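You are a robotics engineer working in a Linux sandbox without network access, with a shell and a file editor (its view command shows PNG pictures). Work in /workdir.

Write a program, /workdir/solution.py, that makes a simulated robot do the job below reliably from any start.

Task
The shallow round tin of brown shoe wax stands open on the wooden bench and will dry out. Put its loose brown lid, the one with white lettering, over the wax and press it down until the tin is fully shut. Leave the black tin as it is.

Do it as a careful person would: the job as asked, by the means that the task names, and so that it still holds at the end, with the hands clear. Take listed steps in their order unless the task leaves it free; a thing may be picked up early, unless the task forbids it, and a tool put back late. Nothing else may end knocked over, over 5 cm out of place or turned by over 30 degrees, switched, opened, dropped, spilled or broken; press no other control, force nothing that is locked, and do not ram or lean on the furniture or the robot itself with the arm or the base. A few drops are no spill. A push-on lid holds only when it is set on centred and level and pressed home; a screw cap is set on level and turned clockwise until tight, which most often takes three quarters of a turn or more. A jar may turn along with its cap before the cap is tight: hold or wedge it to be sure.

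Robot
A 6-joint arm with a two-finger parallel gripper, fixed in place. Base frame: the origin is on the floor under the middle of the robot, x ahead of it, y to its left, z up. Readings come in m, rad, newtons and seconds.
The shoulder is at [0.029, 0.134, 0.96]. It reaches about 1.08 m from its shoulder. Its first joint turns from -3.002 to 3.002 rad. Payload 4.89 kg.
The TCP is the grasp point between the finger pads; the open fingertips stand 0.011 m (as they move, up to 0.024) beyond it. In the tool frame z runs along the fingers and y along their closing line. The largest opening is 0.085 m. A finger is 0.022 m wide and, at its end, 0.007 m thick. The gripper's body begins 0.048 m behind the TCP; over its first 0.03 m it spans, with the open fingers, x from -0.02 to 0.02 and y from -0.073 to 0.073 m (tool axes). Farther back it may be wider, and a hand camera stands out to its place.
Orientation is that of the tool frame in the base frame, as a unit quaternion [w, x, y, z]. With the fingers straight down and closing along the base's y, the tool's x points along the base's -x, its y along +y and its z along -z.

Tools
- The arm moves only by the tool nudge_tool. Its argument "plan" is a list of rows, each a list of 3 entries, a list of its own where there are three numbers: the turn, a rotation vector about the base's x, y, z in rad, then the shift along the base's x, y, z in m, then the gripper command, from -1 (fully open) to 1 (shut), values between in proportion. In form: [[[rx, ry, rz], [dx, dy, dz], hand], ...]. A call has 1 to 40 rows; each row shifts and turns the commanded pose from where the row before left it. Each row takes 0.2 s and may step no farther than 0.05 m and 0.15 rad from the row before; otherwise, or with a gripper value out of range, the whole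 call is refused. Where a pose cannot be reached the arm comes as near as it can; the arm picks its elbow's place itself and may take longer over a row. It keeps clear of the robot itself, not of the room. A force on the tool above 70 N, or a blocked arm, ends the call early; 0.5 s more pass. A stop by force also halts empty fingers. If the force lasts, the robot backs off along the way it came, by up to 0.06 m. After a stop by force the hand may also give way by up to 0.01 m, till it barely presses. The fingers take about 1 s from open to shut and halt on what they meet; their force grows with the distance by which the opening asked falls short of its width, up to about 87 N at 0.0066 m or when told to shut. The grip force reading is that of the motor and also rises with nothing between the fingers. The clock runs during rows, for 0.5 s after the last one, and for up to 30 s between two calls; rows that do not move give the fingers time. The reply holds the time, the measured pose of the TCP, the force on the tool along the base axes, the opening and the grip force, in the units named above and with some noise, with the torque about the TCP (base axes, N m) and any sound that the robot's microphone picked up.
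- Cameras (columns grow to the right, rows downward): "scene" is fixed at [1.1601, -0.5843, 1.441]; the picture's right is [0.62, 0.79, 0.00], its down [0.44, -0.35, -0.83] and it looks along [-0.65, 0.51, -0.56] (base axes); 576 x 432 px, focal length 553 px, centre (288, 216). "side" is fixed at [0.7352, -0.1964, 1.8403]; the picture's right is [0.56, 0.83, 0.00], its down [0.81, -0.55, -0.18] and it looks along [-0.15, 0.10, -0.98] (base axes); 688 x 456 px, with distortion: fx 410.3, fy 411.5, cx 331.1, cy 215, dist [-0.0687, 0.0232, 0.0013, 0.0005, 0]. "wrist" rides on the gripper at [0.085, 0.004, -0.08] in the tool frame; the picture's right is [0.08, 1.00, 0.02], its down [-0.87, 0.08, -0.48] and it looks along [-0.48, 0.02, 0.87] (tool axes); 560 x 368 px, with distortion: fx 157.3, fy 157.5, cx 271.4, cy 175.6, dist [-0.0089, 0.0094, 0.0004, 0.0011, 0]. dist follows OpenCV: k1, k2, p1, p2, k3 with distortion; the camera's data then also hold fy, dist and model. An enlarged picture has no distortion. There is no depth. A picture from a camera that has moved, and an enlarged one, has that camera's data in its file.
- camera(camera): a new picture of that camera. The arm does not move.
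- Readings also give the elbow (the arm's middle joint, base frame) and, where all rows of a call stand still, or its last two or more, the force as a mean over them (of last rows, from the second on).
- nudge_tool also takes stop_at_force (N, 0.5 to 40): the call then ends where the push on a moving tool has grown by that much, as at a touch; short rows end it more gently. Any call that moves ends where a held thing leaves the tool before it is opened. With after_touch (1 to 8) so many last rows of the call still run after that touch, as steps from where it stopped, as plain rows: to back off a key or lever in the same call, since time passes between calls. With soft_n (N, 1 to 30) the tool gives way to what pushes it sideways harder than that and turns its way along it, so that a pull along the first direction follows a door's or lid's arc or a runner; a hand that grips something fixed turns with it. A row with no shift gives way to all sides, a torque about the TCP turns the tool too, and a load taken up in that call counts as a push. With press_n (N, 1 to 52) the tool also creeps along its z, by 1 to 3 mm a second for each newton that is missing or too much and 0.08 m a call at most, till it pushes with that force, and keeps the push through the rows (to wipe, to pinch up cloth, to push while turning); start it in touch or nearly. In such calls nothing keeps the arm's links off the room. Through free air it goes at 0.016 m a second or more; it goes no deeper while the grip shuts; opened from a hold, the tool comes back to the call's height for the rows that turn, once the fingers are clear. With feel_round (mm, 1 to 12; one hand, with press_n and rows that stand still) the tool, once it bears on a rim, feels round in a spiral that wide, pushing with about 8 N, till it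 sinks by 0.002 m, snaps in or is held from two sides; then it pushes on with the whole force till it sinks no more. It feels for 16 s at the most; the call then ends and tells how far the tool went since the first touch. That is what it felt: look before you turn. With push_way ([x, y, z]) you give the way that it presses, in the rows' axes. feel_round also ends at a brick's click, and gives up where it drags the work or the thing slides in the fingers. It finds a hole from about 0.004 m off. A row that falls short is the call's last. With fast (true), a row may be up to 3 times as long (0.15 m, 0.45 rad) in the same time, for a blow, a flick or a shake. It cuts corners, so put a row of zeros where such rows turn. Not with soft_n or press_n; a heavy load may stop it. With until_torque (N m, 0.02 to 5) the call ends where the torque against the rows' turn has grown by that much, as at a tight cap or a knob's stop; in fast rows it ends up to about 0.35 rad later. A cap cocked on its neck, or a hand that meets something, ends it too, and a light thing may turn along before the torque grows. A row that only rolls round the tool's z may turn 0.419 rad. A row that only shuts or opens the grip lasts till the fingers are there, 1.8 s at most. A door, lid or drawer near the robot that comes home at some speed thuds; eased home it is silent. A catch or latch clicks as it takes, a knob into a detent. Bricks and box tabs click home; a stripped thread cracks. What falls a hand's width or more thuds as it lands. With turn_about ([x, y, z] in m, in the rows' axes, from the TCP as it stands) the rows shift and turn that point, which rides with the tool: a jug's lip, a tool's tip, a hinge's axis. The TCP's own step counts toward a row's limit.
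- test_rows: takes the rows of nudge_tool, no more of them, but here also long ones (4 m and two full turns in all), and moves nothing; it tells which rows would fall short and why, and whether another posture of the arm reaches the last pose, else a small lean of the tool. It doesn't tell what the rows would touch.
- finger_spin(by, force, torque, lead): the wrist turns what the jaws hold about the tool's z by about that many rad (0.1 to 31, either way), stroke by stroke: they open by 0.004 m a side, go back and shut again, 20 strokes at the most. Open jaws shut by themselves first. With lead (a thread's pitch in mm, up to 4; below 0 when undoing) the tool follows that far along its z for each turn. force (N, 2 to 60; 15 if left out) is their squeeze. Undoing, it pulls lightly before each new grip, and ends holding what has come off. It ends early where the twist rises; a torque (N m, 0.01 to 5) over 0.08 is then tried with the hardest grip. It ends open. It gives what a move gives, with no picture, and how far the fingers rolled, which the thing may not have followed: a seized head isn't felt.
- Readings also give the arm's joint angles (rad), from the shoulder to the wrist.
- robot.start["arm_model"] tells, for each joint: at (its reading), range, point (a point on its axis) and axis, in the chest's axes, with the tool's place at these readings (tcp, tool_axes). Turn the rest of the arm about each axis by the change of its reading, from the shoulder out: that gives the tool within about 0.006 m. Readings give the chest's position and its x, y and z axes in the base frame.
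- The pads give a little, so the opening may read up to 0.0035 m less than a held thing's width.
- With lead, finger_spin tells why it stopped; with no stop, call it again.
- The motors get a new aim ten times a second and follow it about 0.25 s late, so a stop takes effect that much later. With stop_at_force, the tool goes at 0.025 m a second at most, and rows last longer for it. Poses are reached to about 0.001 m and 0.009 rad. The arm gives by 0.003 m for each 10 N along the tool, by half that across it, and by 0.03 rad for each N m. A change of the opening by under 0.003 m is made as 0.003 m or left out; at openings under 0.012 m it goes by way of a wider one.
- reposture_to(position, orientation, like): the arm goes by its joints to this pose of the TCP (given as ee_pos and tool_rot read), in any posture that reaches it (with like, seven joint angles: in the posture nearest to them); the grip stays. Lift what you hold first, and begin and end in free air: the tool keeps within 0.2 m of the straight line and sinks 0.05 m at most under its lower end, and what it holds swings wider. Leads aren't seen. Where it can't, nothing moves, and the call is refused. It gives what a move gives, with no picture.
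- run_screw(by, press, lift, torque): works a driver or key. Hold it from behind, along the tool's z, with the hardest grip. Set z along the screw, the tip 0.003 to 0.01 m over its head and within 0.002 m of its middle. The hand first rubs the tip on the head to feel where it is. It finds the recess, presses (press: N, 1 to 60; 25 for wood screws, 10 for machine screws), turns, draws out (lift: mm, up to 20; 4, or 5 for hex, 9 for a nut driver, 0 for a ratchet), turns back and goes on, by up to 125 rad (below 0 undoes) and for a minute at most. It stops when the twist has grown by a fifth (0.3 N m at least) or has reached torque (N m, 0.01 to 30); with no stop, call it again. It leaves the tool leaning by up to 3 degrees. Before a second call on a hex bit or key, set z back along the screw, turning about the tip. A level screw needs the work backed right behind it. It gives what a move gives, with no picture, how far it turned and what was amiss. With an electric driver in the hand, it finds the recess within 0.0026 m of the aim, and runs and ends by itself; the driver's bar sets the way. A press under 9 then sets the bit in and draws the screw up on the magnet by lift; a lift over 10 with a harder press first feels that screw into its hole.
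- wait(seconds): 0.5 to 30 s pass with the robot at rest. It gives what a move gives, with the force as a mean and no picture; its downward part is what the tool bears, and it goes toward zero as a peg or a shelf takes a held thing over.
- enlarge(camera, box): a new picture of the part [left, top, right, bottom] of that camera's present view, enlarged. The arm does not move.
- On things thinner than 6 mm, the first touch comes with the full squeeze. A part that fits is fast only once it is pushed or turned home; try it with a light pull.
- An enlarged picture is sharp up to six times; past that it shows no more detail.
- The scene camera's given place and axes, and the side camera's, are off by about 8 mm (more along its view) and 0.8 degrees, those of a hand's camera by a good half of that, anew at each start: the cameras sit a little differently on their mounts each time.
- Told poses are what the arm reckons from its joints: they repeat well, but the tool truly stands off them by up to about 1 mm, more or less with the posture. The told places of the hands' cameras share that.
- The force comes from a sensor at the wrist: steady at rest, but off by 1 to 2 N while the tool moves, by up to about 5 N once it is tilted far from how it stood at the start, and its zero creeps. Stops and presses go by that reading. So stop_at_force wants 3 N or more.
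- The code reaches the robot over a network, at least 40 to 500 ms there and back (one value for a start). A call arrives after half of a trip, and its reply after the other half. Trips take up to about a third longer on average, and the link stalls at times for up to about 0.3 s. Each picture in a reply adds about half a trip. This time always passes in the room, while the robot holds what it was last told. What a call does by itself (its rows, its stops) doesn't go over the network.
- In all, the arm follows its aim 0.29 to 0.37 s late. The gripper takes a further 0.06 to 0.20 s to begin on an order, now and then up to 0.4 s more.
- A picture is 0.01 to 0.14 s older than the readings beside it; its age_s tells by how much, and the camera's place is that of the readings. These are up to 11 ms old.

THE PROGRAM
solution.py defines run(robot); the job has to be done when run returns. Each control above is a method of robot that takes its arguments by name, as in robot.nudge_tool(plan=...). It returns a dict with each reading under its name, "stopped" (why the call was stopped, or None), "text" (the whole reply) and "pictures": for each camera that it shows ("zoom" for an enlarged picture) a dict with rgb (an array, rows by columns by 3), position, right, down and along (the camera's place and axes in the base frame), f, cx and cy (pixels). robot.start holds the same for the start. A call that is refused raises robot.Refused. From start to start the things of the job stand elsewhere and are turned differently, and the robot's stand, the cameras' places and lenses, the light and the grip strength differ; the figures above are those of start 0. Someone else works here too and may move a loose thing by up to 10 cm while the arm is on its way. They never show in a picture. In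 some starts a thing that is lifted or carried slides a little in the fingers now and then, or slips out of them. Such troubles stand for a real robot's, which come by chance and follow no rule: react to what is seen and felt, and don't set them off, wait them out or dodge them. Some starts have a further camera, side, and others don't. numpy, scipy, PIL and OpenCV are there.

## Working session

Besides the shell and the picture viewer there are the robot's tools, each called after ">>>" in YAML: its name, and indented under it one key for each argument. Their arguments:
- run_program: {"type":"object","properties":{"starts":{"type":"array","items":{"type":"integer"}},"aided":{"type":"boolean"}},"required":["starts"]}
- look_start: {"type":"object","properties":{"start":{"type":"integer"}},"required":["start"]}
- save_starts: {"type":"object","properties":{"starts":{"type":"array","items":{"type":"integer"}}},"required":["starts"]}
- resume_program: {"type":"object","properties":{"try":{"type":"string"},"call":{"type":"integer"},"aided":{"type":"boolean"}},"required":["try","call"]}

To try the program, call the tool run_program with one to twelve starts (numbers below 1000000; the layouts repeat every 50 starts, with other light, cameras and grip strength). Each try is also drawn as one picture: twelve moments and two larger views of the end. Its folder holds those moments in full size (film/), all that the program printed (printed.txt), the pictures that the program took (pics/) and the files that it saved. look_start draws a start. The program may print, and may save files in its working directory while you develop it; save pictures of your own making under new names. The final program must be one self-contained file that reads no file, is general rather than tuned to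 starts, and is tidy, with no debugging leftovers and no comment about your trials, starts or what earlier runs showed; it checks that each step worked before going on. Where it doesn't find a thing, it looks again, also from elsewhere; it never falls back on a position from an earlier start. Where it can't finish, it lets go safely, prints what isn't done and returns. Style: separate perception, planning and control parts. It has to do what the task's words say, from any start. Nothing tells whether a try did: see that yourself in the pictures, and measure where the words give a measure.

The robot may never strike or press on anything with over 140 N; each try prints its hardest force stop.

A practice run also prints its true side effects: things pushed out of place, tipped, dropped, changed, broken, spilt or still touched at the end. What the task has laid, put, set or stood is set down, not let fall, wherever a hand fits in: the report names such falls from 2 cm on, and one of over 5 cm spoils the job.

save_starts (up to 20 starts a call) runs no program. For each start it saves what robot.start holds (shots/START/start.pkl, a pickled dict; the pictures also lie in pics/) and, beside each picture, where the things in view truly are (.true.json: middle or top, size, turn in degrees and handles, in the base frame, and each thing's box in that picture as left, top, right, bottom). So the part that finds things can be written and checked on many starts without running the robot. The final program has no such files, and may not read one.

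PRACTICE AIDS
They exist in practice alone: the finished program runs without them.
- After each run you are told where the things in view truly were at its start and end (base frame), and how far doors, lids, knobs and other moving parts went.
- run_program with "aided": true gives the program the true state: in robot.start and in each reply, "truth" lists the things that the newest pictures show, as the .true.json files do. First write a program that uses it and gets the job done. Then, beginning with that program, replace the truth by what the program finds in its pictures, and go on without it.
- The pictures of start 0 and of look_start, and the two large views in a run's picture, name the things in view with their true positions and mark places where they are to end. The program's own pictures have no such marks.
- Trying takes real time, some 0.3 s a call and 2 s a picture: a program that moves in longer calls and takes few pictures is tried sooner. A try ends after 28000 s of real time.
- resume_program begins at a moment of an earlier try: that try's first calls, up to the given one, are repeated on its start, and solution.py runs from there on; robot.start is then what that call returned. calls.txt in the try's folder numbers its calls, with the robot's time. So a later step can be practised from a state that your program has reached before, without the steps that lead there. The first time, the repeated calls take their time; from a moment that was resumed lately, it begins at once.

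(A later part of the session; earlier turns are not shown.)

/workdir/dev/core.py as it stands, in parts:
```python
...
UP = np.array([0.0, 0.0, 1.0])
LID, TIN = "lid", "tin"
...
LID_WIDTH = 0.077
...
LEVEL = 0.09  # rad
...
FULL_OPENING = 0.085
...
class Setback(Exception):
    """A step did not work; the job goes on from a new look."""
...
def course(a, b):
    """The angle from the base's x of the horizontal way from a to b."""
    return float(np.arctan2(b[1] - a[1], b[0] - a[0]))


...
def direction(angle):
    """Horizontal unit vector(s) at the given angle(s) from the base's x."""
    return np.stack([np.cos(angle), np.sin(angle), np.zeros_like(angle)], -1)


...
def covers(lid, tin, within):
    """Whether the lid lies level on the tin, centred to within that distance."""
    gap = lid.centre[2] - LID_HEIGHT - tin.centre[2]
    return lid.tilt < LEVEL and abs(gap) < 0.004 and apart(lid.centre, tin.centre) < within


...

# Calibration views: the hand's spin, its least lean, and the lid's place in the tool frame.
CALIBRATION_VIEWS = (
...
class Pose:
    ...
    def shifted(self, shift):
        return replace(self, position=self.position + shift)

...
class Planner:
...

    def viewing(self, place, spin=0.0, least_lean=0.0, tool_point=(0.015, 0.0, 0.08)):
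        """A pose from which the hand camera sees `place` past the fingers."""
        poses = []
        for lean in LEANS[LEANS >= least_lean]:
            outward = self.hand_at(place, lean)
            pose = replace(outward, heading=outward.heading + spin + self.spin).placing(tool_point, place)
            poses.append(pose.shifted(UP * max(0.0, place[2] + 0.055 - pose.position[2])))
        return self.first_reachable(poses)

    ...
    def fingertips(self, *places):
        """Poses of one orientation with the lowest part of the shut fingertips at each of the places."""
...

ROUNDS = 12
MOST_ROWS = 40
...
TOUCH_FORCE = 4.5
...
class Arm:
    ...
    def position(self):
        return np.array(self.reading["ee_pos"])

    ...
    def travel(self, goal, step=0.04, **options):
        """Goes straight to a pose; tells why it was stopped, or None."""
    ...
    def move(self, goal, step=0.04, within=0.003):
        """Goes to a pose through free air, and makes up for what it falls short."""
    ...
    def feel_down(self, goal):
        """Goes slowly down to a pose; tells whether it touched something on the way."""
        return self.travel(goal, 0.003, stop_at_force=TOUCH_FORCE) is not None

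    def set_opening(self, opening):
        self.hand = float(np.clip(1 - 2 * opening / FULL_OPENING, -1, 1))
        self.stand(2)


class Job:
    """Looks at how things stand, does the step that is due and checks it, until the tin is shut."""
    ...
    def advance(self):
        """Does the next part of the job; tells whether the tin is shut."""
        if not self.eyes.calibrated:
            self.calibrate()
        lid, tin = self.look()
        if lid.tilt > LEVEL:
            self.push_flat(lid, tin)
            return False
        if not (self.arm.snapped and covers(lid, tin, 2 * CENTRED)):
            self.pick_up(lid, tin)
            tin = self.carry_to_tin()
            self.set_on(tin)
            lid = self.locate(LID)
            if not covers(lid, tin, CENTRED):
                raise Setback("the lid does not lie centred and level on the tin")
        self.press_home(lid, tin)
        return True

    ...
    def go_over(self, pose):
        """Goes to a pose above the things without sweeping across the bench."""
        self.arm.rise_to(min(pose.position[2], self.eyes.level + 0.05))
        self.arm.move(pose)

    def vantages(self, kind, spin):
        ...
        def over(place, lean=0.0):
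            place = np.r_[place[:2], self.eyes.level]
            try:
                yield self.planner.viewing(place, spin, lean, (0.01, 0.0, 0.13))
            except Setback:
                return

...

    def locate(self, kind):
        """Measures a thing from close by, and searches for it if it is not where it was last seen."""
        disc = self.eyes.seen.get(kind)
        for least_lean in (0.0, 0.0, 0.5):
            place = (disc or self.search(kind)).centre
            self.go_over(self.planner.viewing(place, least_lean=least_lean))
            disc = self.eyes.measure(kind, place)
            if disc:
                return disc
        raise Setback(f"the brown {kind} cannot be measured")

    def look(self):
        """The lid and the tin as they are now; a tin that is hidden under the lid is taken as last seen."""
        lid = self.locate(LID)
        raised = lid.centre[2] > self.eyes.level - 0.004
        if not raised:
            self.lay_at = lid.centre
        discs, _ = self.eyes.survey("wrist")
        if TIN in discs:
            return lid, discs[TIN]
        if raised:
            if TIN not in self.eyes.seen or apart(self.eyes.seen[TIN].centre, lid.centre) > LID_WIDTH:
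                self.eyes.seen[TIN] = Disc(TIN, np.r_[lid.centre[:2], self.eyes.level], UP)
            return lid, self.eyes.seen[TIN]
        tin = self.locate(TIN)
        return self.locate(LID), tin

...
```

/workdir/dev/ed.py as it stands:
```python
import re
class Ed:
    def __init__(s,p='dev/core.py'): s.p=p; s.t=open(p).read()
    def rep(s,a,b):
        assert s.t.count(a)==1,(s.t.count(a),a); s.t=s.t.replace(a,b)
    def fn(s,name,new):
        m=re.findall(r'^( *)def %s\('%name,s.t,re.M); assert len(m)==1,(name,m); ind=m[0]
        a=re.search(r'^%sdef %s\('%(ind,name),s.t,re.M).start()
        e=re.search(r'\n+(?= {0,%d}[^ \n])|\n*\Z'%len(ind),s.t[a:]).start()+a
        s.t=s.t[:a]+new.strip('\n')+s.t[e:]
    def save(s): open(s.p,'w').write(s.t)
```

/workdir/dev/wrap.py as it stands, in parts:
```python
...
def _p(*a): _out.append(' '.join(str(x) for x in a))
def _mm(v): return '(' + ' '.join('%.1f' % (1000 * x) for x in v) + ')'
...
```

>>> run_program:
  starts: [40,41,42,43,44,45,46,47,48,49]

```text
start 40: the program ran to its end; ended at 68 s after 57 calls; force stops 0; side effects: none; picture: runs/014_start40/film.png
truly, at the start (base frame, m): shoe wax tin middle [0.898, -0.157, 0.888], turned 35.0 degrees; wax tin lid middle [0.807, -0.372, 0.884], turned -81.0 degrees
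truly, at the end (base frame, m): shoe wax tin middle [0.898, -0.156, 0.888], turned 34.0 degrees; wax tin lid middle [0.898, -0.156, 0.9], turned -66.0 degrees; wax tin lid middle [0.879, -0.045, 0.9], turned -92.0 degrees; shoe wax tin middle [0.879, -0.045, 0.888], turned -92.0 degrees; tea towel middle [1.14, -0.026, 0.881], its own corners [[1.02, 0.167, 0.885], [1.012, -0.186, 0.883], [1.241, -0.21, 0.883], [1.25, 0.145, 0.881]], 100% lying open; checked napkin middle [1.159, -0.393, 0.88], its own corners [[1.026, -0.266, 0.88], [1.032, -0.526, 0.88], [1.292, -0.52, 0.88], [1.286, -0.26, 0.88]], 100% lying open; powder scoop middle [0.99, 0.242, 0.891], turned -129.0 degrees
The brown tin is shut.

start 41: the program ran to its end; ended at 65 s after 53 calls; force stops 0; side effects: none; picture: runs/014_start41/film.png
truly, at the start (base frame, m): shoe wax tin middle [0.867, -0.299, 0.883], turned 76.0 degrees
truly, at the end (base frame, m): shoe wax tin middle [0.867, -0.298, 0.883], turned 76.0 degrees; wax tin lid middle [0.867, -0.298, 0.896], turned -77.0 degrees; wax tin lid middle [0.832, -0.069, 0.896], turned -85.0 degrees; shoe wax tin middle [0.832, -0.069, 0.883], turned -85.0 degrees; checked napkin middle [1.137, -0.236, 0.876], its own corners [[0.991, -0.125, 0.876], [1.026, -0.383, 0.876], [1.284, -0.347, 0.876], [1.248, -0.089, 0.876]], 100% lying open; flannel middle [1.123, -0.571, 0.879], its own corners [[1.022, -0.469, 0.879], [1.02, -0.666, 0.878], [1.218, -0.669, 0.879], [1.22, -0.472, 0.878]], 100% lying open
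The brown tin is shut.

start 42: the program ran to its end; ended at 87 s after 58 calls; force stops 0; side effects: none; picture: runs/014_start42/film.png
truly, at the start (base frame, m): shoe wax tin middle [0.84, -0.35, 0.891], turned -122.0 degrees
truly, at the end (base frame, m): shoe wax tin middle [0.84, -0.349, 0.891], turned -122.0 degrees; wax tin lid middle [0.84, -0.349, 0.903], turned -65.0 degrees; wax tin lid middle [0.892, -0.13, 0.903], turned -89.0 degrees; shoe wax tin middle [0.892, -0.13, 0.891], turned -89.0 degrees; checked napkin middle [1.185, -0.293, 0.883], its own corners [[1.046, -0.172, 0.883], [1.064, -0.432, 0.884], [1.323, -0.414, 0.883], [1.305, -0.154, 0.883]], 100% lying open; flannel middle [1.148, -0.626, 0.886], its own corners [[1.054, -0.517, 0.886], [1.038, -0.713, 0.886], [1.235, -0.731, 0.887], [1.251, -0.534, 0.886]], 100% lying open
The brown tin is shut.

start 43: the program ran to its end; ended at 75 s after 69 calls; force stops 0; side effects: none; picture: runs/014_start43/film.png
truly, at the start (base frame, m): shoe wax tin middle [0.853, -0.168, 0.879], turned 68.0 degrees; wax tin lid middle [0.92, 0.0, 0.891], turned -87.0 degrees; shoe wax tin middle [0.92, 0.0, 0.879], turned -87.0 degrees
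truly, at the end (base frame, m): shoe wax tin middle [0.852, -0.167, 0.879], turned 68.0 degrees; wax tin lid middle [0.852, -0.167, 0.891], turned -83.0 degrees; wax tin lid middle [0.92, 0.0, 0.891], turned -87.0 degrees; shoe wax tin middle [0.92, 0.0, 0.879], turned -87.0 degrees; tea towel middle [1.179, 0.039, 0.872], its own corners [[1.044, 0.223, 0.877], [1.065, -0.131, 0.875], [1.294, -0.136, 0.875], [1.275, 0.218, 0.872]], 100% lying open; checked napkin middle [1.227, -0.325, 0.871], its own corners [[1.084, -0.209, 0.871], [1.111, -0.468, 0.872], [1.37, -0.441, 0.871], [1.343, -0.183, 0.871]], 100% lying open
The brown tin is shut.

start 44: the program ran to its end; ended at 82 s after 56 calls; force stops 0; side effects: none; picture: runs/014_start44/film.png
truly, at the start (base frame, m): shoe wax tin middle [0.985, -0.304, 0.887], turned 143.0 degrees
truly, at the end (base frame, m): shoe wax tin middle [0.985, -0.304, 0.887], turned 144.0 degrees; wax tin lid middle [0.985, -0.304, 0.899], turned -81.0 degrees; checked napkin middle [1.183, -0.426, 0.88], its own corners [[1.054, -0.296, 0.88], [1.053, -0.556, 0.88], [1.313, -0.557, 0.88], [1.314, -0.297, 0.88]], 100% lying open; wax tin lid middle [0.917, 0.008, 0.899], turned -93.0 degrees; shoe wax tin middle [0.917, 0.008, 0.887], turned -93.0 degrees; tea towel middle [1.174, -0.059, 0.88], its own corners [[1.06, 0.138, 0.885], [1.042, -0.216, 0.883], [1.27, -0.245, 0.883], [1.289, 0.109, 0.88]], 100% lying open; clothes peg middle [1.335, -0.163, 0.89], turned -92.0 degrees; clothes peg middle [1.35, -0.164, 0.89], turned 89.0 degrees
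The brown tin is shut.

start 45: the program ran to its end; ended at 71 s after 58 calls; force stops 0; side effects: none; picture: runs/014_start45/film.png
truly, at the start (base frame, m): shoe wax tin middle [0.83, -0.298, 0.88], turned -66.0 degrees; wax tin lid middle [0.896, -0.094, 0.893], turned -88.0 degrees; shoe wax tin middle [0.896, -0.094, 0.88], turned -88.0 degrees
truly, at the end (base frame, m): shoe wax tin middle [0.83, -0.298, 0.88], turned -66.0 degrees; wax tin lid middle [0.83, -0.298, 0.893], turned -67.0 degrees; wax tin lid middle [0.896, -0.094, 0.893], turned -88.0 degrees; shoe wax tin middle [0.896, -0.094, 0.88], turned -88.0 degrees; checked napkin middle [1.195, -0.306, 0.873], its own corners [[1.053, -0.188, 0.873], [1.077, -0.447, 0.873], [1.336, -0.423, 0.873], [1.312, -0.164, 0.873]], 100% lying open
The brown tin is shut.

start 46: the program ran to its end; ended at 67 s after 57 calls; force stops 0; side effects: none; picture: runs/014_start46/film.png
truly, at the start (base frame, m): shoe wax tin middle [0.974, -0.029, 0.88], turned -124.0 degrees
truly, at the end (base frame, m): shoe wax tin middle [0.975, -0.029, 0.88], turned -124.0 degrees; wax tin lid middle [0.975, -0.029, 0.892], turned -68.0 degrees; wax tin lid middle [0.882, 0.231, 0.892], turned -83.0 degrees; shoe wax tin middle [0.882, 0.231, 0.88], turned -83.0 degrees; tea towel middle [1.151, 0.17, 0.873], its own corners [[1.005, 0.344, 0.878], [1.048, -0.007, 0.876], [1.278, 0.002, 0.875], [1.236, 0.354, 0.873]], 100% lying open; checked napkin middle [1.223, -0.191, 0.872], its own corners [[1.073, -0.084, 0.872], [1.117, -0.341, 0.872], [1.373, -0.297, 0.872], [1.33, -0.041, 0.872]], 100% lying open; clothes peg middle [1.327, 0.095, 0.883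], turned -82.0 degrees; clothes peg middle [1.343, 0.096, 0.883], turned 98.0 degrees; clothes peg middle [1.318, 0.173, 0.883], turned -82.0 degrees; clothes peg jaw middle [1.352, 0.1, 0.883], turned to -0.0 degrees (shut 0.0, open 19.0); clothes peg jaw middle [1.334, 0.172, 0.883], turned to -0.0 degrees (shut 0.0, open 19.0); clothes peg middle [1.367, 0.099, 0.883], turned 97.0 degrees
truly, parts that move: clothes peg jaw turns from 0 (shut) to 19 (open) degrees: -0 at the start, -0 to -0 on the way, -0 at the end; clothes peg jaw turns from 0 (shut) to 19 (open) degrees: -0 at the start, -0 to -0 on the way, -0 at the end; clothes peg jaw turns from 0 (shut) to 19 (open) degrees: -0 at the start, -0 to -0 on the way, -0 at the end; clothes peg jaw turns from 0 (shut) to 19 (open) degrees: -0 at the start, -0 to -0 on the way, -0 at the end
The brown tin is shut.

start 47: the program ran to its end; ended at 79 s after 57 calls; force stops 0; side effects: none; picture: runs/014_start47/film.png
truly, at the start (base frame, m): shoe wax tin middle [0.973, -0.195, 0.895], turned -160.0 degrees
truly, at the end (base frame, m): shoe wax tin middle [0.974, -0.195, 0.895], turned -161.0 degrees; wax tin lid middle [0.974, -0.195, 0.907], turned -78.0 degrees; wax tin lid middle [0.909, 0.042, 0.907], turned -88.0 degrees; shoe wax tin middle [0.909, 0.042, 0.895], turned -88.0 degrees; checked napkin middle [1.21, -0.27, 0.887], its own corners [[1.069, -0.152, 0.887], [1.092, -0.411, 0.887], [1.351, -0.388, 0.887], [1.328, -0.129, 0.887]], 100% lying open; tea towel middle [1.167, 0.095, 0.888], its own corners [[1.036, 0.281, 0.893], [1.051, -0.073, 0.891], [1.28, -0.082, 0.891], [1.267, 0.273, 0.888]], 100% lying open
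The brown tin is shut.

start 48: the program ran to its end; ended at 72 s after 56 calls; force stops 0; side effects: none; picture: runs/014_start48/film.png
truly, at the start (base frame, m): shoe wax tin middle [0.708, -0.514, 0.88], turned -60.0 degrees
truly, at the end (base frame, m): shoe wax tin middle [0.708, -0.513, 0.88], turned -60.0 degrees; wax tin lid middle [0.708, -0.513, 0.892], turned -88.0 degrees; wax tin lid middle [0.801, -0.338, 0.892], turned -96.0 degrees; shoe wax tin middle [0.801, -0.338, 0.88], turned -96.0 degrees
The brown tin is shut.

start 49: the program ran to its end; ended at 95 s after 80 calls; force stops 0; side effects: none; picture: runs/014_start49/film.png
truly, at the start (base frame, m): shoe wax tin middle [0.91, -0.494, 0.879], turned 41.0 degrees
truly, at the end (base frame, m): shoe wax tin middle [0.909, -0.555, 0.879], turned 41.0 degrees; wax tin lid middle [0.909, -0.555, 0.891], turned -94.0 degrees; flannel middle [1.119, -0.638, 0.874], its own corners [[1.024, -0.53, 0.874], [1.011, -0.727, 0.874], [1.209, -0.741, 0.875], [1.222, -0.545, 0.874]], 100% lying open; checked napkin middle [1.151, -0.304, 0.871], its own corners [[1.011, -0.186, 0.871], [1.033, -0.445, 0.871], [1.292, -0.423, 0.871], [1.27, -0.164, 0.871]], 100% lying open; scrubbing brush middle [1.043, -0.868, 0.891], turned -109.0 degrees
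The brown tin is shut.
```

View /workdir/runs/014_start49/film.png

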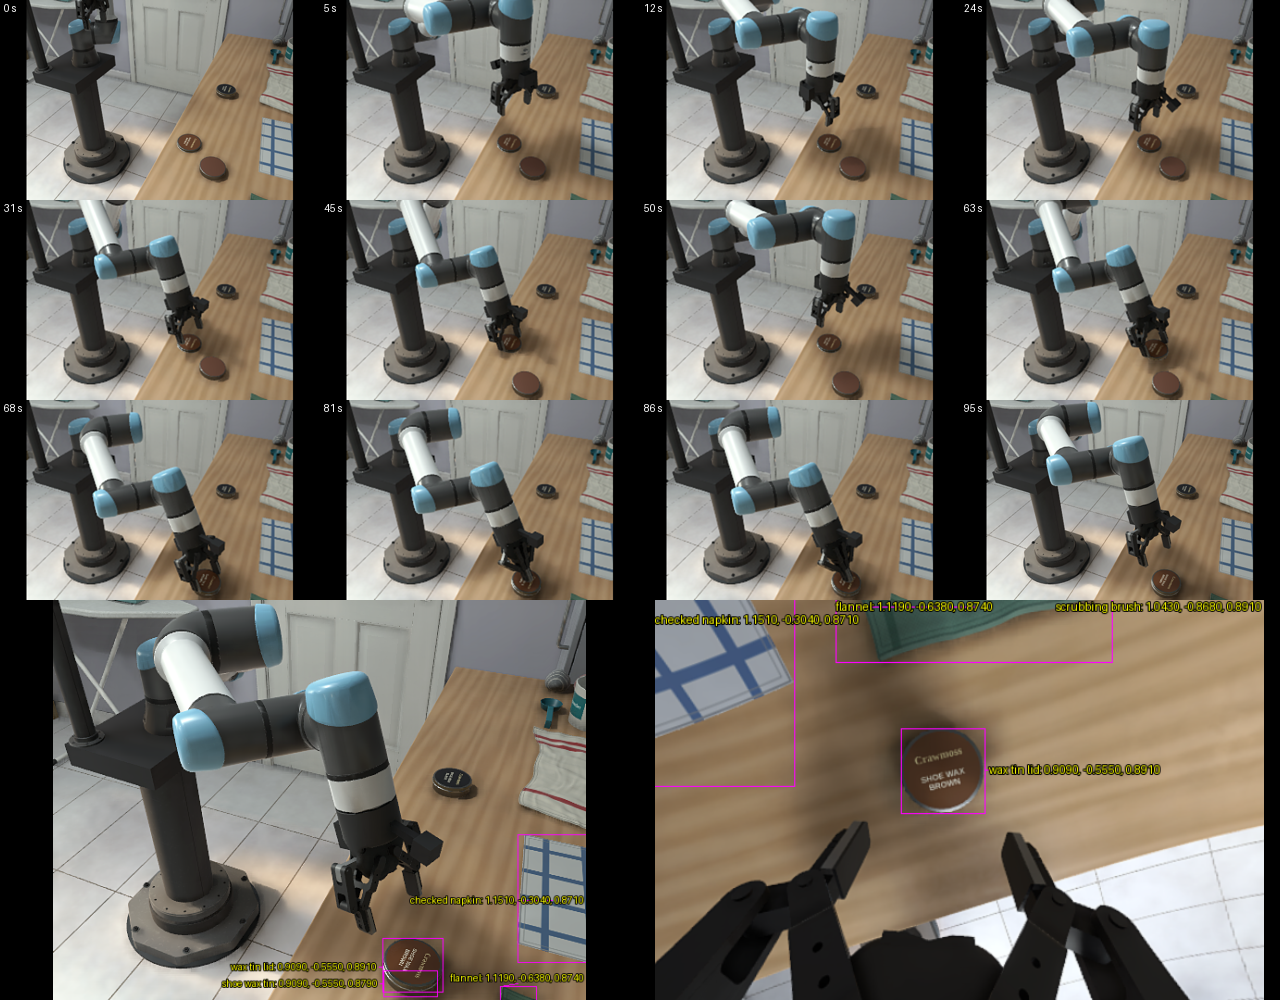

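```bash
cd /workdir && for d in runs/013* runs/014*; do echo -n "${d##*start} "; awk '{printf "%s", substr($4,1,1)}' $d/calls.txt; echo; done; cat > /tmp/z.py <<'E'
import sys,glob,cv2,numpy as np,json
for s in (43,49):
    ims=[]
    for f in sorted(glob.glob(f'runs/014_start{s}/pics/*.png'))[3:]:
        j=json.load(open(f[:-3]+'json')); im=cv2.resize(cv2.imread(f),(224,148)); cv2.putText(im,f.split('/')[-1][:-4]+' %s'%j.get('time_s',''),(2,12),0,0.4,(0,255,255)); ims.append(im)
    while len(ims)%8: ims.append(ims[0]*0)
    cv2.imwrite(f'dev/z{s}.png',np.vstack([np.hstack(ims[i:i+8]) for i in range(0,len(ims),8)]))
E
python3 /tmp/z.py
```

```text
30 ceeenceeeneneneneneneceenennnnneneenennennnennnnnnnnne
31 ceeenceeenenenenenenneceeenennnnneneenennennnennnnnnnnnne
32 ceeenceeneneneneneneceenennnnneneenennennnennnnnnnnne
33 ceeenceeneneneneneneceenenenennnnneneenennennnennnnnnnnne
34 ceeenceenenenenenenneceenennnnneneenennennnennnnnnnnnnnne
35 ceeenceeenenenenenennecenenenennnnneneenennennnennnnnnnnnnnne
36 ceeenceeneneneneneneceeenennnnneneenennennnennnnnnnnnne
37 ceeenceenenenenenenneceenennnnneneenennennnennnnnnnnne
38 ceeeceeenceeeneneneneneneceenennnnneneenennennnennnnnnnnnne
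39 ceeeceeenceenenenenenenneceenennnnneneenennennnennnnnnnnnne
40 ceenceeenenenenenennecenenenennnnneneenennennnennnnnnnnne
41 ceenceeeneneneneneneceenennnnneneenennennnennnnnnnnne
42 ceeenceenenenenenenneceenenenennnnneneenennennnennnnnnnnne
43 ceeenceeenenenenenenneceenennnnnnnneceenennnnneneenennennnennnnnnnnne
44 ceenceenenenenenennecenenenennnnneneenennennnennnnnnnnne
45 ceeenceeenenenenenennecenenenennnnneneenennennnennnnnnnnne
46 ceeenceenenenenenenneceenennnnneneenennennnennnnnnnnnnnne
47 ceeeceeenceeneneneneneneceenennnnneneenennennnennnnnnnnne
48 ceenceeneneneneneneceenenenennnnneneenennennnennnnnnnnne
49 ceeenceenenenenenennecenenenennnnneneennnnneceenennnnneneenennennnennnnnnnnnnnne
```

View /workdir/dev/z49.png

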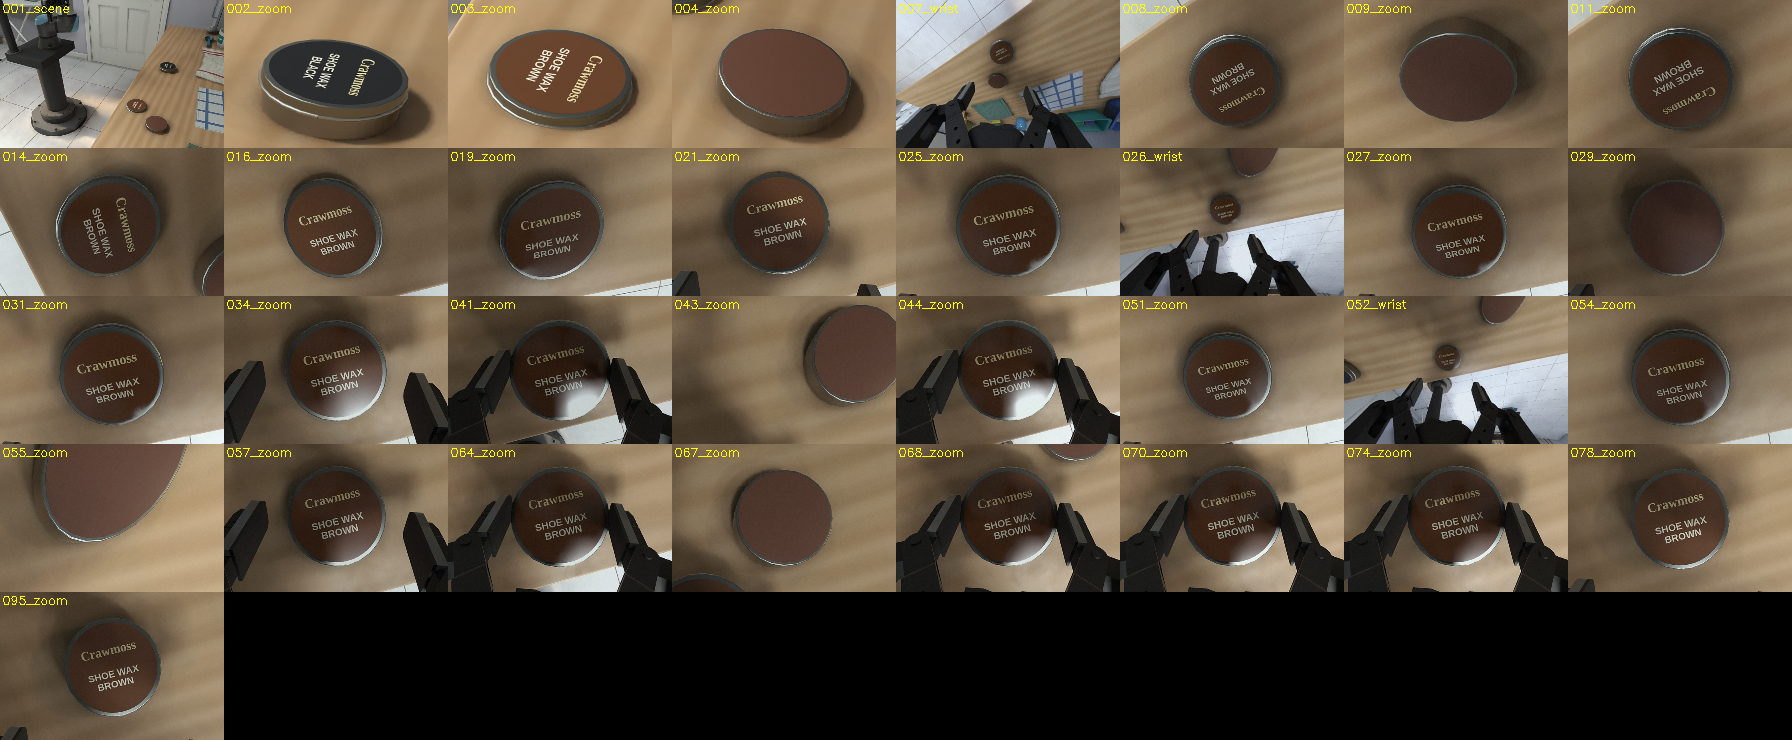

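View /workdir/dev/z43.png

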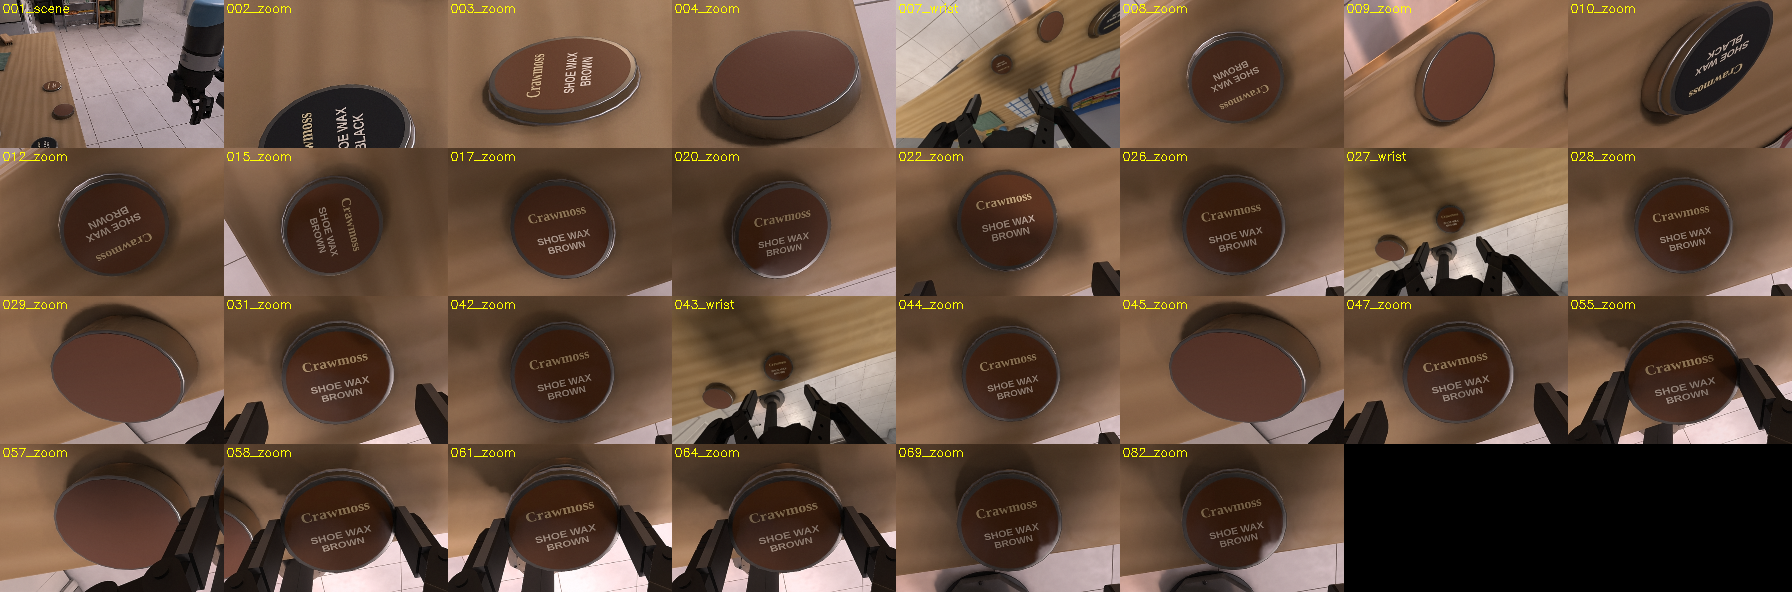

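```bash
cd /workdir && cp solution.py dev/final_v1.py && sed -n 26,36p runs/014_start43/calls.txt && printf 'def run(robot):\n    print(robot.start["text"][:900])\n' > solution.py
```

```text
26 26.9 s nudge_tool
27 27.0 s enlarge
28 28.3 s nudge_tool
29 30.5 s nudge_tool
30 31.6 s nudge_tool
31 33.8 s nudge_tool
32 35.3 s nudge_tool
33 36.5 s nudge_tool
34 37.6 s nudge_tool
35 38.7 s nudge_tool
36 38.8 s enlarge
```

>>> resume_program:
  try: "014_start43"
  call: 32

```text
start 43: the program ran to its end; ended at 35 s after 0 calls; force stops 0; side effects: none; picture: runs/015_start43/film.png
truly, at the start (base frame, m): shoe wax tin middle [0.853, -0.168, 0.879], turned 68.0 degrees; wax tin lid middle [0.92, 0.0, 0.891], turned -87.0 degrees; shoe wax tin middle [0.92, 0.0, 0.879], turned -87.0 degrees
truly, at the end (base frame, m): shoe wax tin middle [0.853, -0.168, 0.879], turned 68.0 degrees; wax tin lid middle [0.888, -0.353, 0.875], turned -94.0 degrees; checked napkin middle [1.227, -0.325, 0.871], its own corners [[1.084, -0.209, 0.871], [1.111, -0.468, 0.872], [1.37, -0.441, 0.871], [1.343, -0.183, 0.871]], 100% lying open; wax tin lid middle [0.92, 0.0, 0.891], turned -87.0 degrees; shoe wax tin middle [0.92, 0.0, 0.879], turned -87.0 degrees; flannel middle [1.201, -0.659, 0.874], its own corners [[1.104, -0.553, 0.874], [1.094, -0.75, 0.874], [1.292, -0.761, 0.875], [1.301, -0.564, 0.874]], 100% lying open
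time_s: 35.3
ee_pos: [0.888, -0.3529, 0.917]
tool_rot: [0.005, 0.994, -0.105, 0.022]
ft_force: [-0.3, 0.0, -0.8]
ft_torque: [0.0, -0.06, -0.02]
opening: 0.0676
grip_force: 0.0
joint angles: [-0.555, 1.15, 0.0, 0.37, 1.562, 1.56, 2.798]
elbow: [0.3929, -0.1981, 1.1341]
joints allow a turn about the tool's z of: [0.175, -5.76]
chest position: [0.0, -0.0001, 0.9601]
chest axes: [[1.0, 0.0, 0.0], [0.0, 1.0, 0.0], [0.0, 0.0, 1.0]]
stopped in row 4: the held thing left the tool; the commanded pose is now the measured one
```

```bash
cd /workdir && cat > dev/x_late.py <<'E'
ROUNDS=24
_so=Job.set_on; _offs=[(0.075,0.0),(0.060,0.3),(0.048,-0.3),(0.033,0.0),(0.02,0.3)]
def _set_on(self,tin):
    if _offs:
        d,a=_offs.pop(0); _p('* TEST stale',d)
        tin.centre=tin.centre+d*direction(course(tin.centre,self.eyes.seen[LID].centre)+a)
    return _so(self,tin)
Job.set_on=_set_on
_lk=Job.look
def _look(self):
    l,t=_lk(self); _p('* LOOK',_mm(l.centre-t.centre),'tilt %.2f'%l.tilt,'tin',_mm(t.centre)); return l,t
Job.look=_look
E
cat dev/core.py dev/wrap.py dev/x_late.py > solution.py
```

```text
(no output)
```

>>> run_program:
  starts: [0,44,30]
  aided: true

```text
start 0: the program ran to its end; ended at 533 s after 297 calls; force stops 0; side effects: none; picture: runs/016_start0/film.png
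truly, at the start (base frame, m): shoe wax tin middle [0.829, -0.195, 0.886], turned 52.0 degrees
truly, at the end (base frame, m): shoe wax tin middle [0.82, -0.152, 0.886], turned 37.0 degrees; wax tin lid middle [0.814, -0.207, 0.893], turned -86.0 degrees; wax tin lid middle [0.874, -0.066, 0.898], turned -96.0 degrees; shoe wax tin middle [0.874, -0.066, 0.886], turned -96.0 degrees; tea towel middle [1.137, -0.054, 0.879], its own corners [[1.032, 0.147, 0.884], [0.999, -0.205, 0.882], [1.225, -0.245, 0.882], [1.259, 0.108, 0.879]], 100% lying open; checked napkin middle [1.13, -0.422, 0.878], its own corners [[1.007, -0.286, 0.878], [0.994, -0.545, 0.879], [1.254, -0.558, 0.878], [1.266, -0.298, 0.878]], 100% lying open
Not done: the brown tin is not shut, as the lid does not lie centred and level on the tin.

start 44: the program ran to its end; ended at 535 s after 292 calls; force stops 0; side effects: none; picture: runs/016_start44/film.png
truly, at the start (base frame, m): shoe wax tin middle [0.985, -0.304, 0.887], turned 143.0 degrees
truly, at the end (base frame, m): shoe wax tin middle [1.019, -0.316, 0.887], turned 148.0 degrees; wax tin lid middle [0.964, -0.337, 0.893], turned -87.0 degrees; checked napkin middle [1.184, -0.427, 0.88], its own corners [[1.055, -0.296, 0.88], [1.053, -0.555, 0.88], [1.313, -0.558, 0.88], [1.315, -0.298, 0.88]], 100% lying open; wax tin lid middle [0.917, 0.008, 0.899], turned -93.0 degrees; shoe wax tin middle [0.917, 0.008, 0.887], turned -93.0 degrees; tea towel middle [1.174, -0.059, 0.88], its own corners [[1.06, 0.138, 0.885], [1.042, -0.216, 0.883], [1.27, -0.245, 0.883], [1.289, 0.109, 0.88]], 100% lying open; clothes peg middle [1.335, -0.163, 0.89], turned -92.0 degrees; clothes peg middle [1.35, -0.164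, 0.89], turned 89.0 degrees
Not done: the brown tin is not shut, as the lid does not lie centred and level on the tin.

start 30: the program ran to its end; ended at 306 s after 263 calls; force stops 0; side effects: none; picture: runs/016_start30/film.png
truly, at the start (base frame, m): shoe wax tin middle [0.854, -0.006, 0.888], turned 59.0 degrees
truly, at the end (base frame, m): shoe wax tin middle [0.853, -0.006, 0.888], turned 59.0 degrees; wax tin lid middle [0.853, -0.006, 0.901], turned -92.0 degrees; wax tin lid middle [0.833, 0.215, 0.901], turned -83.0 degrees; shoe wax tin middle [0.833, 0.215, 0.888], turned -83.0 degrees; tea towel middle [1.102, 0.155, 0.882], its own corners [[0.955, 0.329, 0.886], [0.999, -0.022, 0.884], [1.228, -0.012, 0.884], [1.186, 0.34, 0.881]], 100% lying open; checked napkin middle [1.174, -0.205, 0.881], its own corners [[1.024, -0.099, 0.881], [1.068, -0.355, 0.881], [1.324, -0.312, 0.881], [1.28, -0.055, 0.881]], 100% lying open
The brown tin is shut.
```

```bash
cd /workdir && cp dev/final_v1.py solution.py; for d in $(ls -d runs/* | tail -3); do echo == $d; grep -E '^\*|^!!|HEARD' $d/trace.txt | cut -c1-150; done
```

```text
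== runs/016_start0
* CAL (-5.1 -2.3 -1.1 -5.8 1.9 0.2) r 34.91 misfit 0.09
* LOOK (-42.5 -181.3 -7.4) tilt 0.00 tin (829.2 -194.8 891.9)
* GRASP lean 0.0 spin 0.00
* TEST stale 0.075
!! SETBACK  the lid does not lie centred and level on the tin
* LOOK (-16.1 -69.6 0.9) tilt 0.23 tin (828.7 -194.8 891.6)
* LOOK (-16.8 -74.2 -7.2) tilt 0.00 tin (828.8 -194.8 891.8)
* GRASP lean 0.0 spin 0.98
* TEST stale 0.06
!! SETBACK  the lid does not lie centred and level on the tin
* LOOK (-0.7 1.5 2.6) tilt 0.28 tin (833.5 -254.8 892.0)
* LOOK (-18.0 37.6 1.9) tilt 0.28 tin (833.5 -254.8 892.0)
* LOOK (-18.8 41.1 2.6) tilt 0.28 tin (833.5 -254.8 892.0)
* LOOK (-18.9 43.0 2.5) tilt 0.29 tin (833.5 -254.8 892.0)
* LOOK (-19.1 43.4 2.7) tilt 0.29 tin (833.5 -254.8 892.0)
* LOOK (-19.1 43.4 2.7) tilt 0.28 tin (833.5 -254.8 892.0)
* LOOK (-20.4 46.7 2.5) tilt 0.29 tin (833.5 -254.8 892.0)
* LOOK (-20.2 46.9 2.8) tilt 0.29 tin (833.5 -254.8 892.0)
* LOOK (-20.1 46.9 2.8) tilt 0.29 tin (833.5 -254.8 892.0)
* LOOK (-20.1 46.9 2.7) tilt 0.29 tin (833.5 -254.8 892.0)
* LOOK (-20.2 46.8 2.7) tilt 0.29 tin (833.5 -254.8 892.0)
* LOOK (-20.3 46.8 2.7) tilt 0.29 tin (833.5 -254.8 892.0)
* LOOK (-20.3 46.9 2.8) tilt 0.29 tin (833.5 -254.8 892.0)
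* LOOK (-20.2 46.9 2.7) tilt 0.29 tin (833.5 -254.8 892.0)
* LOOK (-20.0 47.0 2.9) tilt 0.29 tin (833.5 -254.8 892.0)
* LOOK (-20.4 46.9 2.8) tilt 0.29 tin (833.5 -254.8 892.0)
* LOOK (-20.2 47.0 2.8) tilt 0.29 tin (833.5 -254.8 892.0)
* LOOK (-20.3 46.9 2.7) tilt 0.29 tin (833.5 -254.8 892.0)
* LOOK (-20.2 46.9 2.5) tilt 0.29 tin (833.5 -254.8 892.0)
* LOOK (-20.2 47.0 2.6) tilt 0.29 tin (833.5 -254.8 892.0)
* LOOK (-20.1 47.1 2.7) tilt 0.29 tin (833.5 -254.8 892.0)
== runs/016_start30
* CAL (4.4 -1.6 5.4 1.2 1.2 1.8) r 34.91 misfit 0.12
* LOOK (-29.4 -108.5 -7.0) tilt 0.00 tin (853.3 -5.6 895.7)
* GRASP lean 0.0 spin 0.00
* TEST stale 0.075
!! SETBACK  the lid does not lie centred and level on the tin
* LOOK (-19.3 -74.0 0.9) tilt 0.21 tin (853.3 -6.0 895.6)
* LOOK (-19.6 -75.3 -7.1) tilt 0.00 tin (853.2 -6.1 895.7)
* GRASP lean 0.0 spin 0.70
* TEST stale 0.06
!! SETBACK  the lid does not lie centred and level on the tin
* LOOK (2.0 -69.6 0.8) tilt 0.22 tin (852.8 -6.2 895.4)
* LOOK (1.6 -77.5 -7.3) tilt 0.00 tin (852.9 -6.2 895.6)
* GRASP lean 0.0 spin 0.98
* TEST stale 0.048
!! SETBACK  the lid does not lie centred and level on the tin
* LOOK (-20.2 -63.7 1.6) tilt 0.24 tin (853.5 -6.7 895.8)
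* LOOK (-22.1 -73.4 -7.6) tilt 0.00 tin (853.4 -7.0 896.0)
* GRASP lean 0.0 spin 1.40
* TEST stale 0.033
!! SETBACK press_home the lid did not snap home
* LOOK (0.4 0.0 8.5) tilt 0.00 tin (843.9 -38.4 896.2)
* GRASP lean 0.0 spin 1.40
* TEST stale 0.02
!! SETBACK press_home the lid did not snap home
* LOOK (0.5 0.1 8.3) tilt 0.00 tin (853.4 -26.9 896.5)
* GRASP lean 0.0 spin 0.14
  m 298.8 press_home (853.7 -6.6 928.4) F [-3.4, 0.5, 25.7] o 0.0 77.1 el 1.026 25  HEARD snap
== runs/016_start44
* CAL (1.5 3.6 2.6 0.9 0.8 1.5) r 34.92 misfit 0.10
* LOOK (-130.5 -3.8 -7.5) tilt 0.00 tin (984.7 -303.6 895.0)
* GRASP lean 22.5 spin 0.00
* TEST stale 0.075
!! SETBACK set_on the lid did not come to rest on the tin
* LOOK (-123.7 -3.3 -7.5) tilt 0.00 tin (978.5 -304.4 895.2)
* GRASP lean 20.0 spin 0.00
* TEST stale 0.06
!! SETBACK  the lid does not lie centred and level on the tin
* LOOK (0.7 -0.2 2.2) tilt 0.28 tin (921.7 -323.8 895.5)
* LOOK (31.9 -11.3 2.5) tilt 0.28 tin (921.7 -323.8 895.5)
* LOOK (35.0 -11.8 2.1) tilt 0.27 tin (921.7 -323.8 895.5)
* LOOK (37.8 -12.5 2.0) tilt 0.28 tin (921.7 -323.8 895.5)
* LOOK (37.8 -12.6 1.8) tilt 0.27 tin (921.7 -323.8 895.5)
* LOOK (37.7 -12.6 1.9) tilt 0.28 tin (921.7 -323.8 895.5)
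* LOOK (38.4 -12.6 2.4) tilt 0.28 tin (921.7 -323.8 895.5)
* LOOK (38.0 -12.5 2.0) tilt 0.27 tin (921.7 -323.8 895.5)
* LOOK (38.4 -12.3 2.0) tilt 0.28 tin (921.7 -323.8 895.5)
* LOOK (38.9 -12.9 2.1) tilt 0.27 tin (921.7 -323.8 895.5)
* LOOK (39.4 -12.9 2.1) tilt 0.27 tin (921.7 -323.8 895.5)
* LOOK (39.5 -12.9 2.0) tilt 0.27 tin (921.7 -323.8 895.5)
* LOOK (39.9 -12.9 2.3) tilt 0.27 tin (921.7 -323.8 895.5)
* LOOK (39.7 -13.1 2.2) tilt 0.28 tin (921.7 -323.8 895.5)
* LOOK (40.0 -13.3 2.0) tilt 0.27 tin (921.7 -323.8 895.5)
* LOOK (40.3 -13.0 2.1) tilt 0.28 tin (921.7 -323.8 895.5)
* LOOK (40.4 -13.2 2.1) tilt 0.28 tin (921.7 -323.8 895.5)
* LOOK (40.7 -13.1 2.0) tilt 0.28 tin (921.7 -323.8 895.5)
* LOOK (40.5 -13.4 2.0) tilt 0.28 tin (921.7 -323.8 895.5)
* LOOK (40.8 -13.3 2.2) tilt 0.28 tin (921.7 -323.8 895.5)
* LOOK (40.9 -13.4 2.0) tilt 0.28 tin (921.7 -323.8 895.5)
* LOOK (40.8 -13.3 2.0) tilt 0.28 tin (921.7 -323.8 895.5)
```

```bash
cd /workdir && cat > /tmp/e1.py <<'E'
import sys; sys.path.insert(0,'dev')
from ed import Ed
e=Ed()
e.rep('abs(gap) < 0.004 and','-0.002 < gap < 0.004 and')
e.rep('''# Calibration views:''','''# Places in the tool frame at which things are viewed. Only a slanting view tells which way a disc tilts.
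CLOSE_VIEW = (0.015, 0.0, 0.08)
SLANTING_VIEW = (0.015, 0.095, 0.08)
SEARCH_VIEW = (0.01, 0.0, 0.13)

# Calibration views:''')
e.rep('tool_point=(0.015, 0.0, 0.08))','tool_point=CLOSE_VIEW)')
e.rep('lean, (0.01, 0.0, 0.13))','lean, SEARCH_VIEW)')
e.rep('def locate(self, kind):','def locate(self, kind, tool_point=CLOSE_VIEW):')
e.rep('self.planner.viewing(place, least_lean=least_lean)','self.planner.viewing(place, 0.0, least_lean, tool_point)')
e.rep('''        if not raised:
            self.lay_at = lid.centre
''','''        if raised or lid.tilt > LEVEL:
            lid = self.locate(LID, SLANTING_VIEW)
        else:
            self.lay_at = lid.centre
''')
e.rep('self.push_flat(lid, tin)','self.push_flat(lid)')
e.fn('push_flat','''
    def push_flat(self, lid):
        """Pushes a lid that leans on a tin downhill by its raised edge, till it lies on the bench."""
        arm = self.arm
        middle = np.r_[lid.centre[:2], self.eyes.level + 0.003]
        downhill = direction(course(UP, lid.normal))
        begin, end = self.planner.fingertips(middle - (LID_WIDTH / 2 + 0.025) * downhill, middle)
        arm.set_opening(0.0)
        self.go_over(begin.shifted(0.04 * UP))
        if arm.feel_down(begin):
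            higher = (arm.position[2] - begin.position[2] + 0.003) * UP
            arm.move(begin.shifted(higher))
            end = end.shifted(higher)
        if arm.travel(end, 0.004, stop_at_force=2 * TOUCH_FORCE):
            raise Setback("the leaning lid cannot be pushed flat")
        arm.move(end.shifted(0.025 * UP))
        arm.set_opening(FULL_OPENING)
''')
e.rep('ROUNDS = 12','ROUNDS = 15')
e.save()
E
python3 /tmp/e1.py; cat dev/core.py dev/wrap.py dev/x_late.py > solution.py
```

```text
(no output)
```

>>> run_program:
  starts: [0,44,28,33]
  aided: true

```text
start 0: the program ran to its end; ended at 378 s after 274 calls; force stops 0; side effects: none; picture: runs/017_start0/film.png
truly, at the start (base frame, m): shoe wax tin middle [0.829, -0.195, 0.886], turned 52.0 degrees
truly, at the end (base frame, m): shoe wax tin middle [0.828, -0.195, 0.886], turned 51.0 degrees; wax tin lid middle [0.828, -0.195, 0.898], turned -90.0 degrees; wax tin lid middle [0.874, -0.066, 0.898], turned -96.0 degrees; shoe wax tin middle [0.874, -0.066, 0.886], turned -96.0 degrees; tea towel middle [1.137, -0.054, 0.879], its own corners [[1.032, 0.147, 0.884], [0.999, -0.205, 0.882], [1.225, -0.245, 0.882], [1.259, 0.108, 0.879]], 100% lying open; checked napkin middle [1.13, -0.422, 0.878], its own corners [[1.007, -0.286, 0.878], [0.994, -0.545, 0.879], [1.254, -0.558, 0.878], [1.266, -0.298, 0.878]], 100% lying open
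The brown tin is shut.

start 44: the program ran to its end; ended at 460 s after 292 calls; force stops 0; side effects: none; picture: runs/017_start44/film.png
truly, at the start (base frame, m): shoe wax tin middle [0.985, -0.304, 0.887], turned 143.0 degrees
truly, at the end (base frame, m): shoe wax tin middle [0.983, -0.303, 0.887], turned 144.0 degrees; wax tin lid middle [0.983, -0.303, 0.899], turned -110.0 degrees; checked napkin middle [1.183, -0.426, 0.88], its own corners [[1.054, -0.296, 0.88], [1.053, -0.556, 0.88], [1.313, -0.557, 0.88], [1.314, -0.297, 0.88]], 100% lying open; wax tin lid middle [0.917, 0.008, 0.899], turned -93.0 degrees; shoe wax tin middle [0.917, 0.008, 0.887], turned -93.0 degrees; tea towel middle [1.174, -0.059, 0.88], its own corners [[1.06, 0.138, 0.885], [1.042, -0.216, 0.883], [1.27, -0.245, 0.883], [1.289, 0.109, 0.88]], 100% lying open; clothes peg middle [1.335, -0.163, 0.89], turned -92.0 degrees; clothes peg middle [1.35, -0.164, 0.89], turned 89.0 degrees
The brown tin is shut.

start 28: the program ran to its end; ended at 631 s after 485 calls; force stops 0; side effects: none; picture: runs/017_start28/film.png
truly, at the start (base frame, m): shoe wax tin middle [0.85, -0.56, 0.879], turned -38.0 degrees; wax tin lid middle [0.712, -0.589, 0.875], turned -102.0 degrees; wax tin lid middle [0.8, -0.27, 0.891], turned -95.0 degrees; shoe wax tin middle [0.8, -0.27, 0.879], turned -95.0 degrees
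truly, at the end (base frame, m): shoe wax tin middle [0.851, -0.56, 0.879], turned -38.0 degrees; wax tin lid middle [0.851, -0.56, 0.891], turned -161.0 degrees; flannel middle [1.004, -0.765, 0.874], its own corners [[0.922, -0.647, 0.874], [0.886, -0.84, 0.874], [1.08, -0.878, 0.875], [1.117, -0.685, 0.874]], 100% lying open; checked napkin middle [1.076, -0.438, 0.871], its own corners [[0.951, -0.303, 0.871], [0.941, -0.563, 0.871], [1.201, -0.572, 0.871], [1.211, -0.313, 0.871]], 100% lying open; wax tin lid middle [0.8, -0.27, 0.891], turned -95.0 degrees; shoe wax tin middle [0.8, -0.27, 0.879], turned -95.0 degrees; dosing cup middle [1.165, -0.686, 0.902], turned -147.0 degrees
truly, parts that move: clothes peg jaw turns from 0 (shut) to 19 (open) degrees: -0 at the start, -0 to -0 on the way, -0 at the end
The brown tin is shut.

start 33: the program ran to its end; ended at 416 s after 298 calls; force stops 0; side effects: none; picture: runs/017_start33/film.png
truly, at the start (base frame, m): shoe wax tin middle [1.037, -0.32, 0.885], turned 108.0 degrees
truly, at the end (base frame, m): shoe wax tin middle [1.039, -0.319, 0.885], turned 108.0 degrees; wax tin lid middle [1.039, -0.319, 0.897], turned -88.0 degrees; wax tin lid middle [0.92, -0.129, 0.897], turned -86.0 degrees; shoe wax tin middle [0.92, -0.129, 0.885], turned -86.0 degrees; checked napkin middle [1.221, -0.279, 0.877], its own corners [[1.076, -0.165, 0.877], [1.107, -0.423, 0.877], [1.365, -0.393, 0.877], [1.335, -0.135, 0.877]], 100% lying open; flannel middle [1.199, -0.614, 0.88], its own corners [[1.1, -0.509, 0.88], [1.094, -0.706, 0.88], [1.292, -0.714, 0.881], [1.299, -0.517, 0.88]], 100% lying open; dosing cup middle [1.353, -0.563, 0.908], turned -61.0 degrees; washing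 tablet middle [1.421, -0.389, 0.892], turned -93.0 degrees
truly, parts that move: clothes peg jaw turns from 0 (shut) to 19 (open) degrees: -0 at the start, -0 to -0 on the way, -0 at the end
The brown tin is shut.
```

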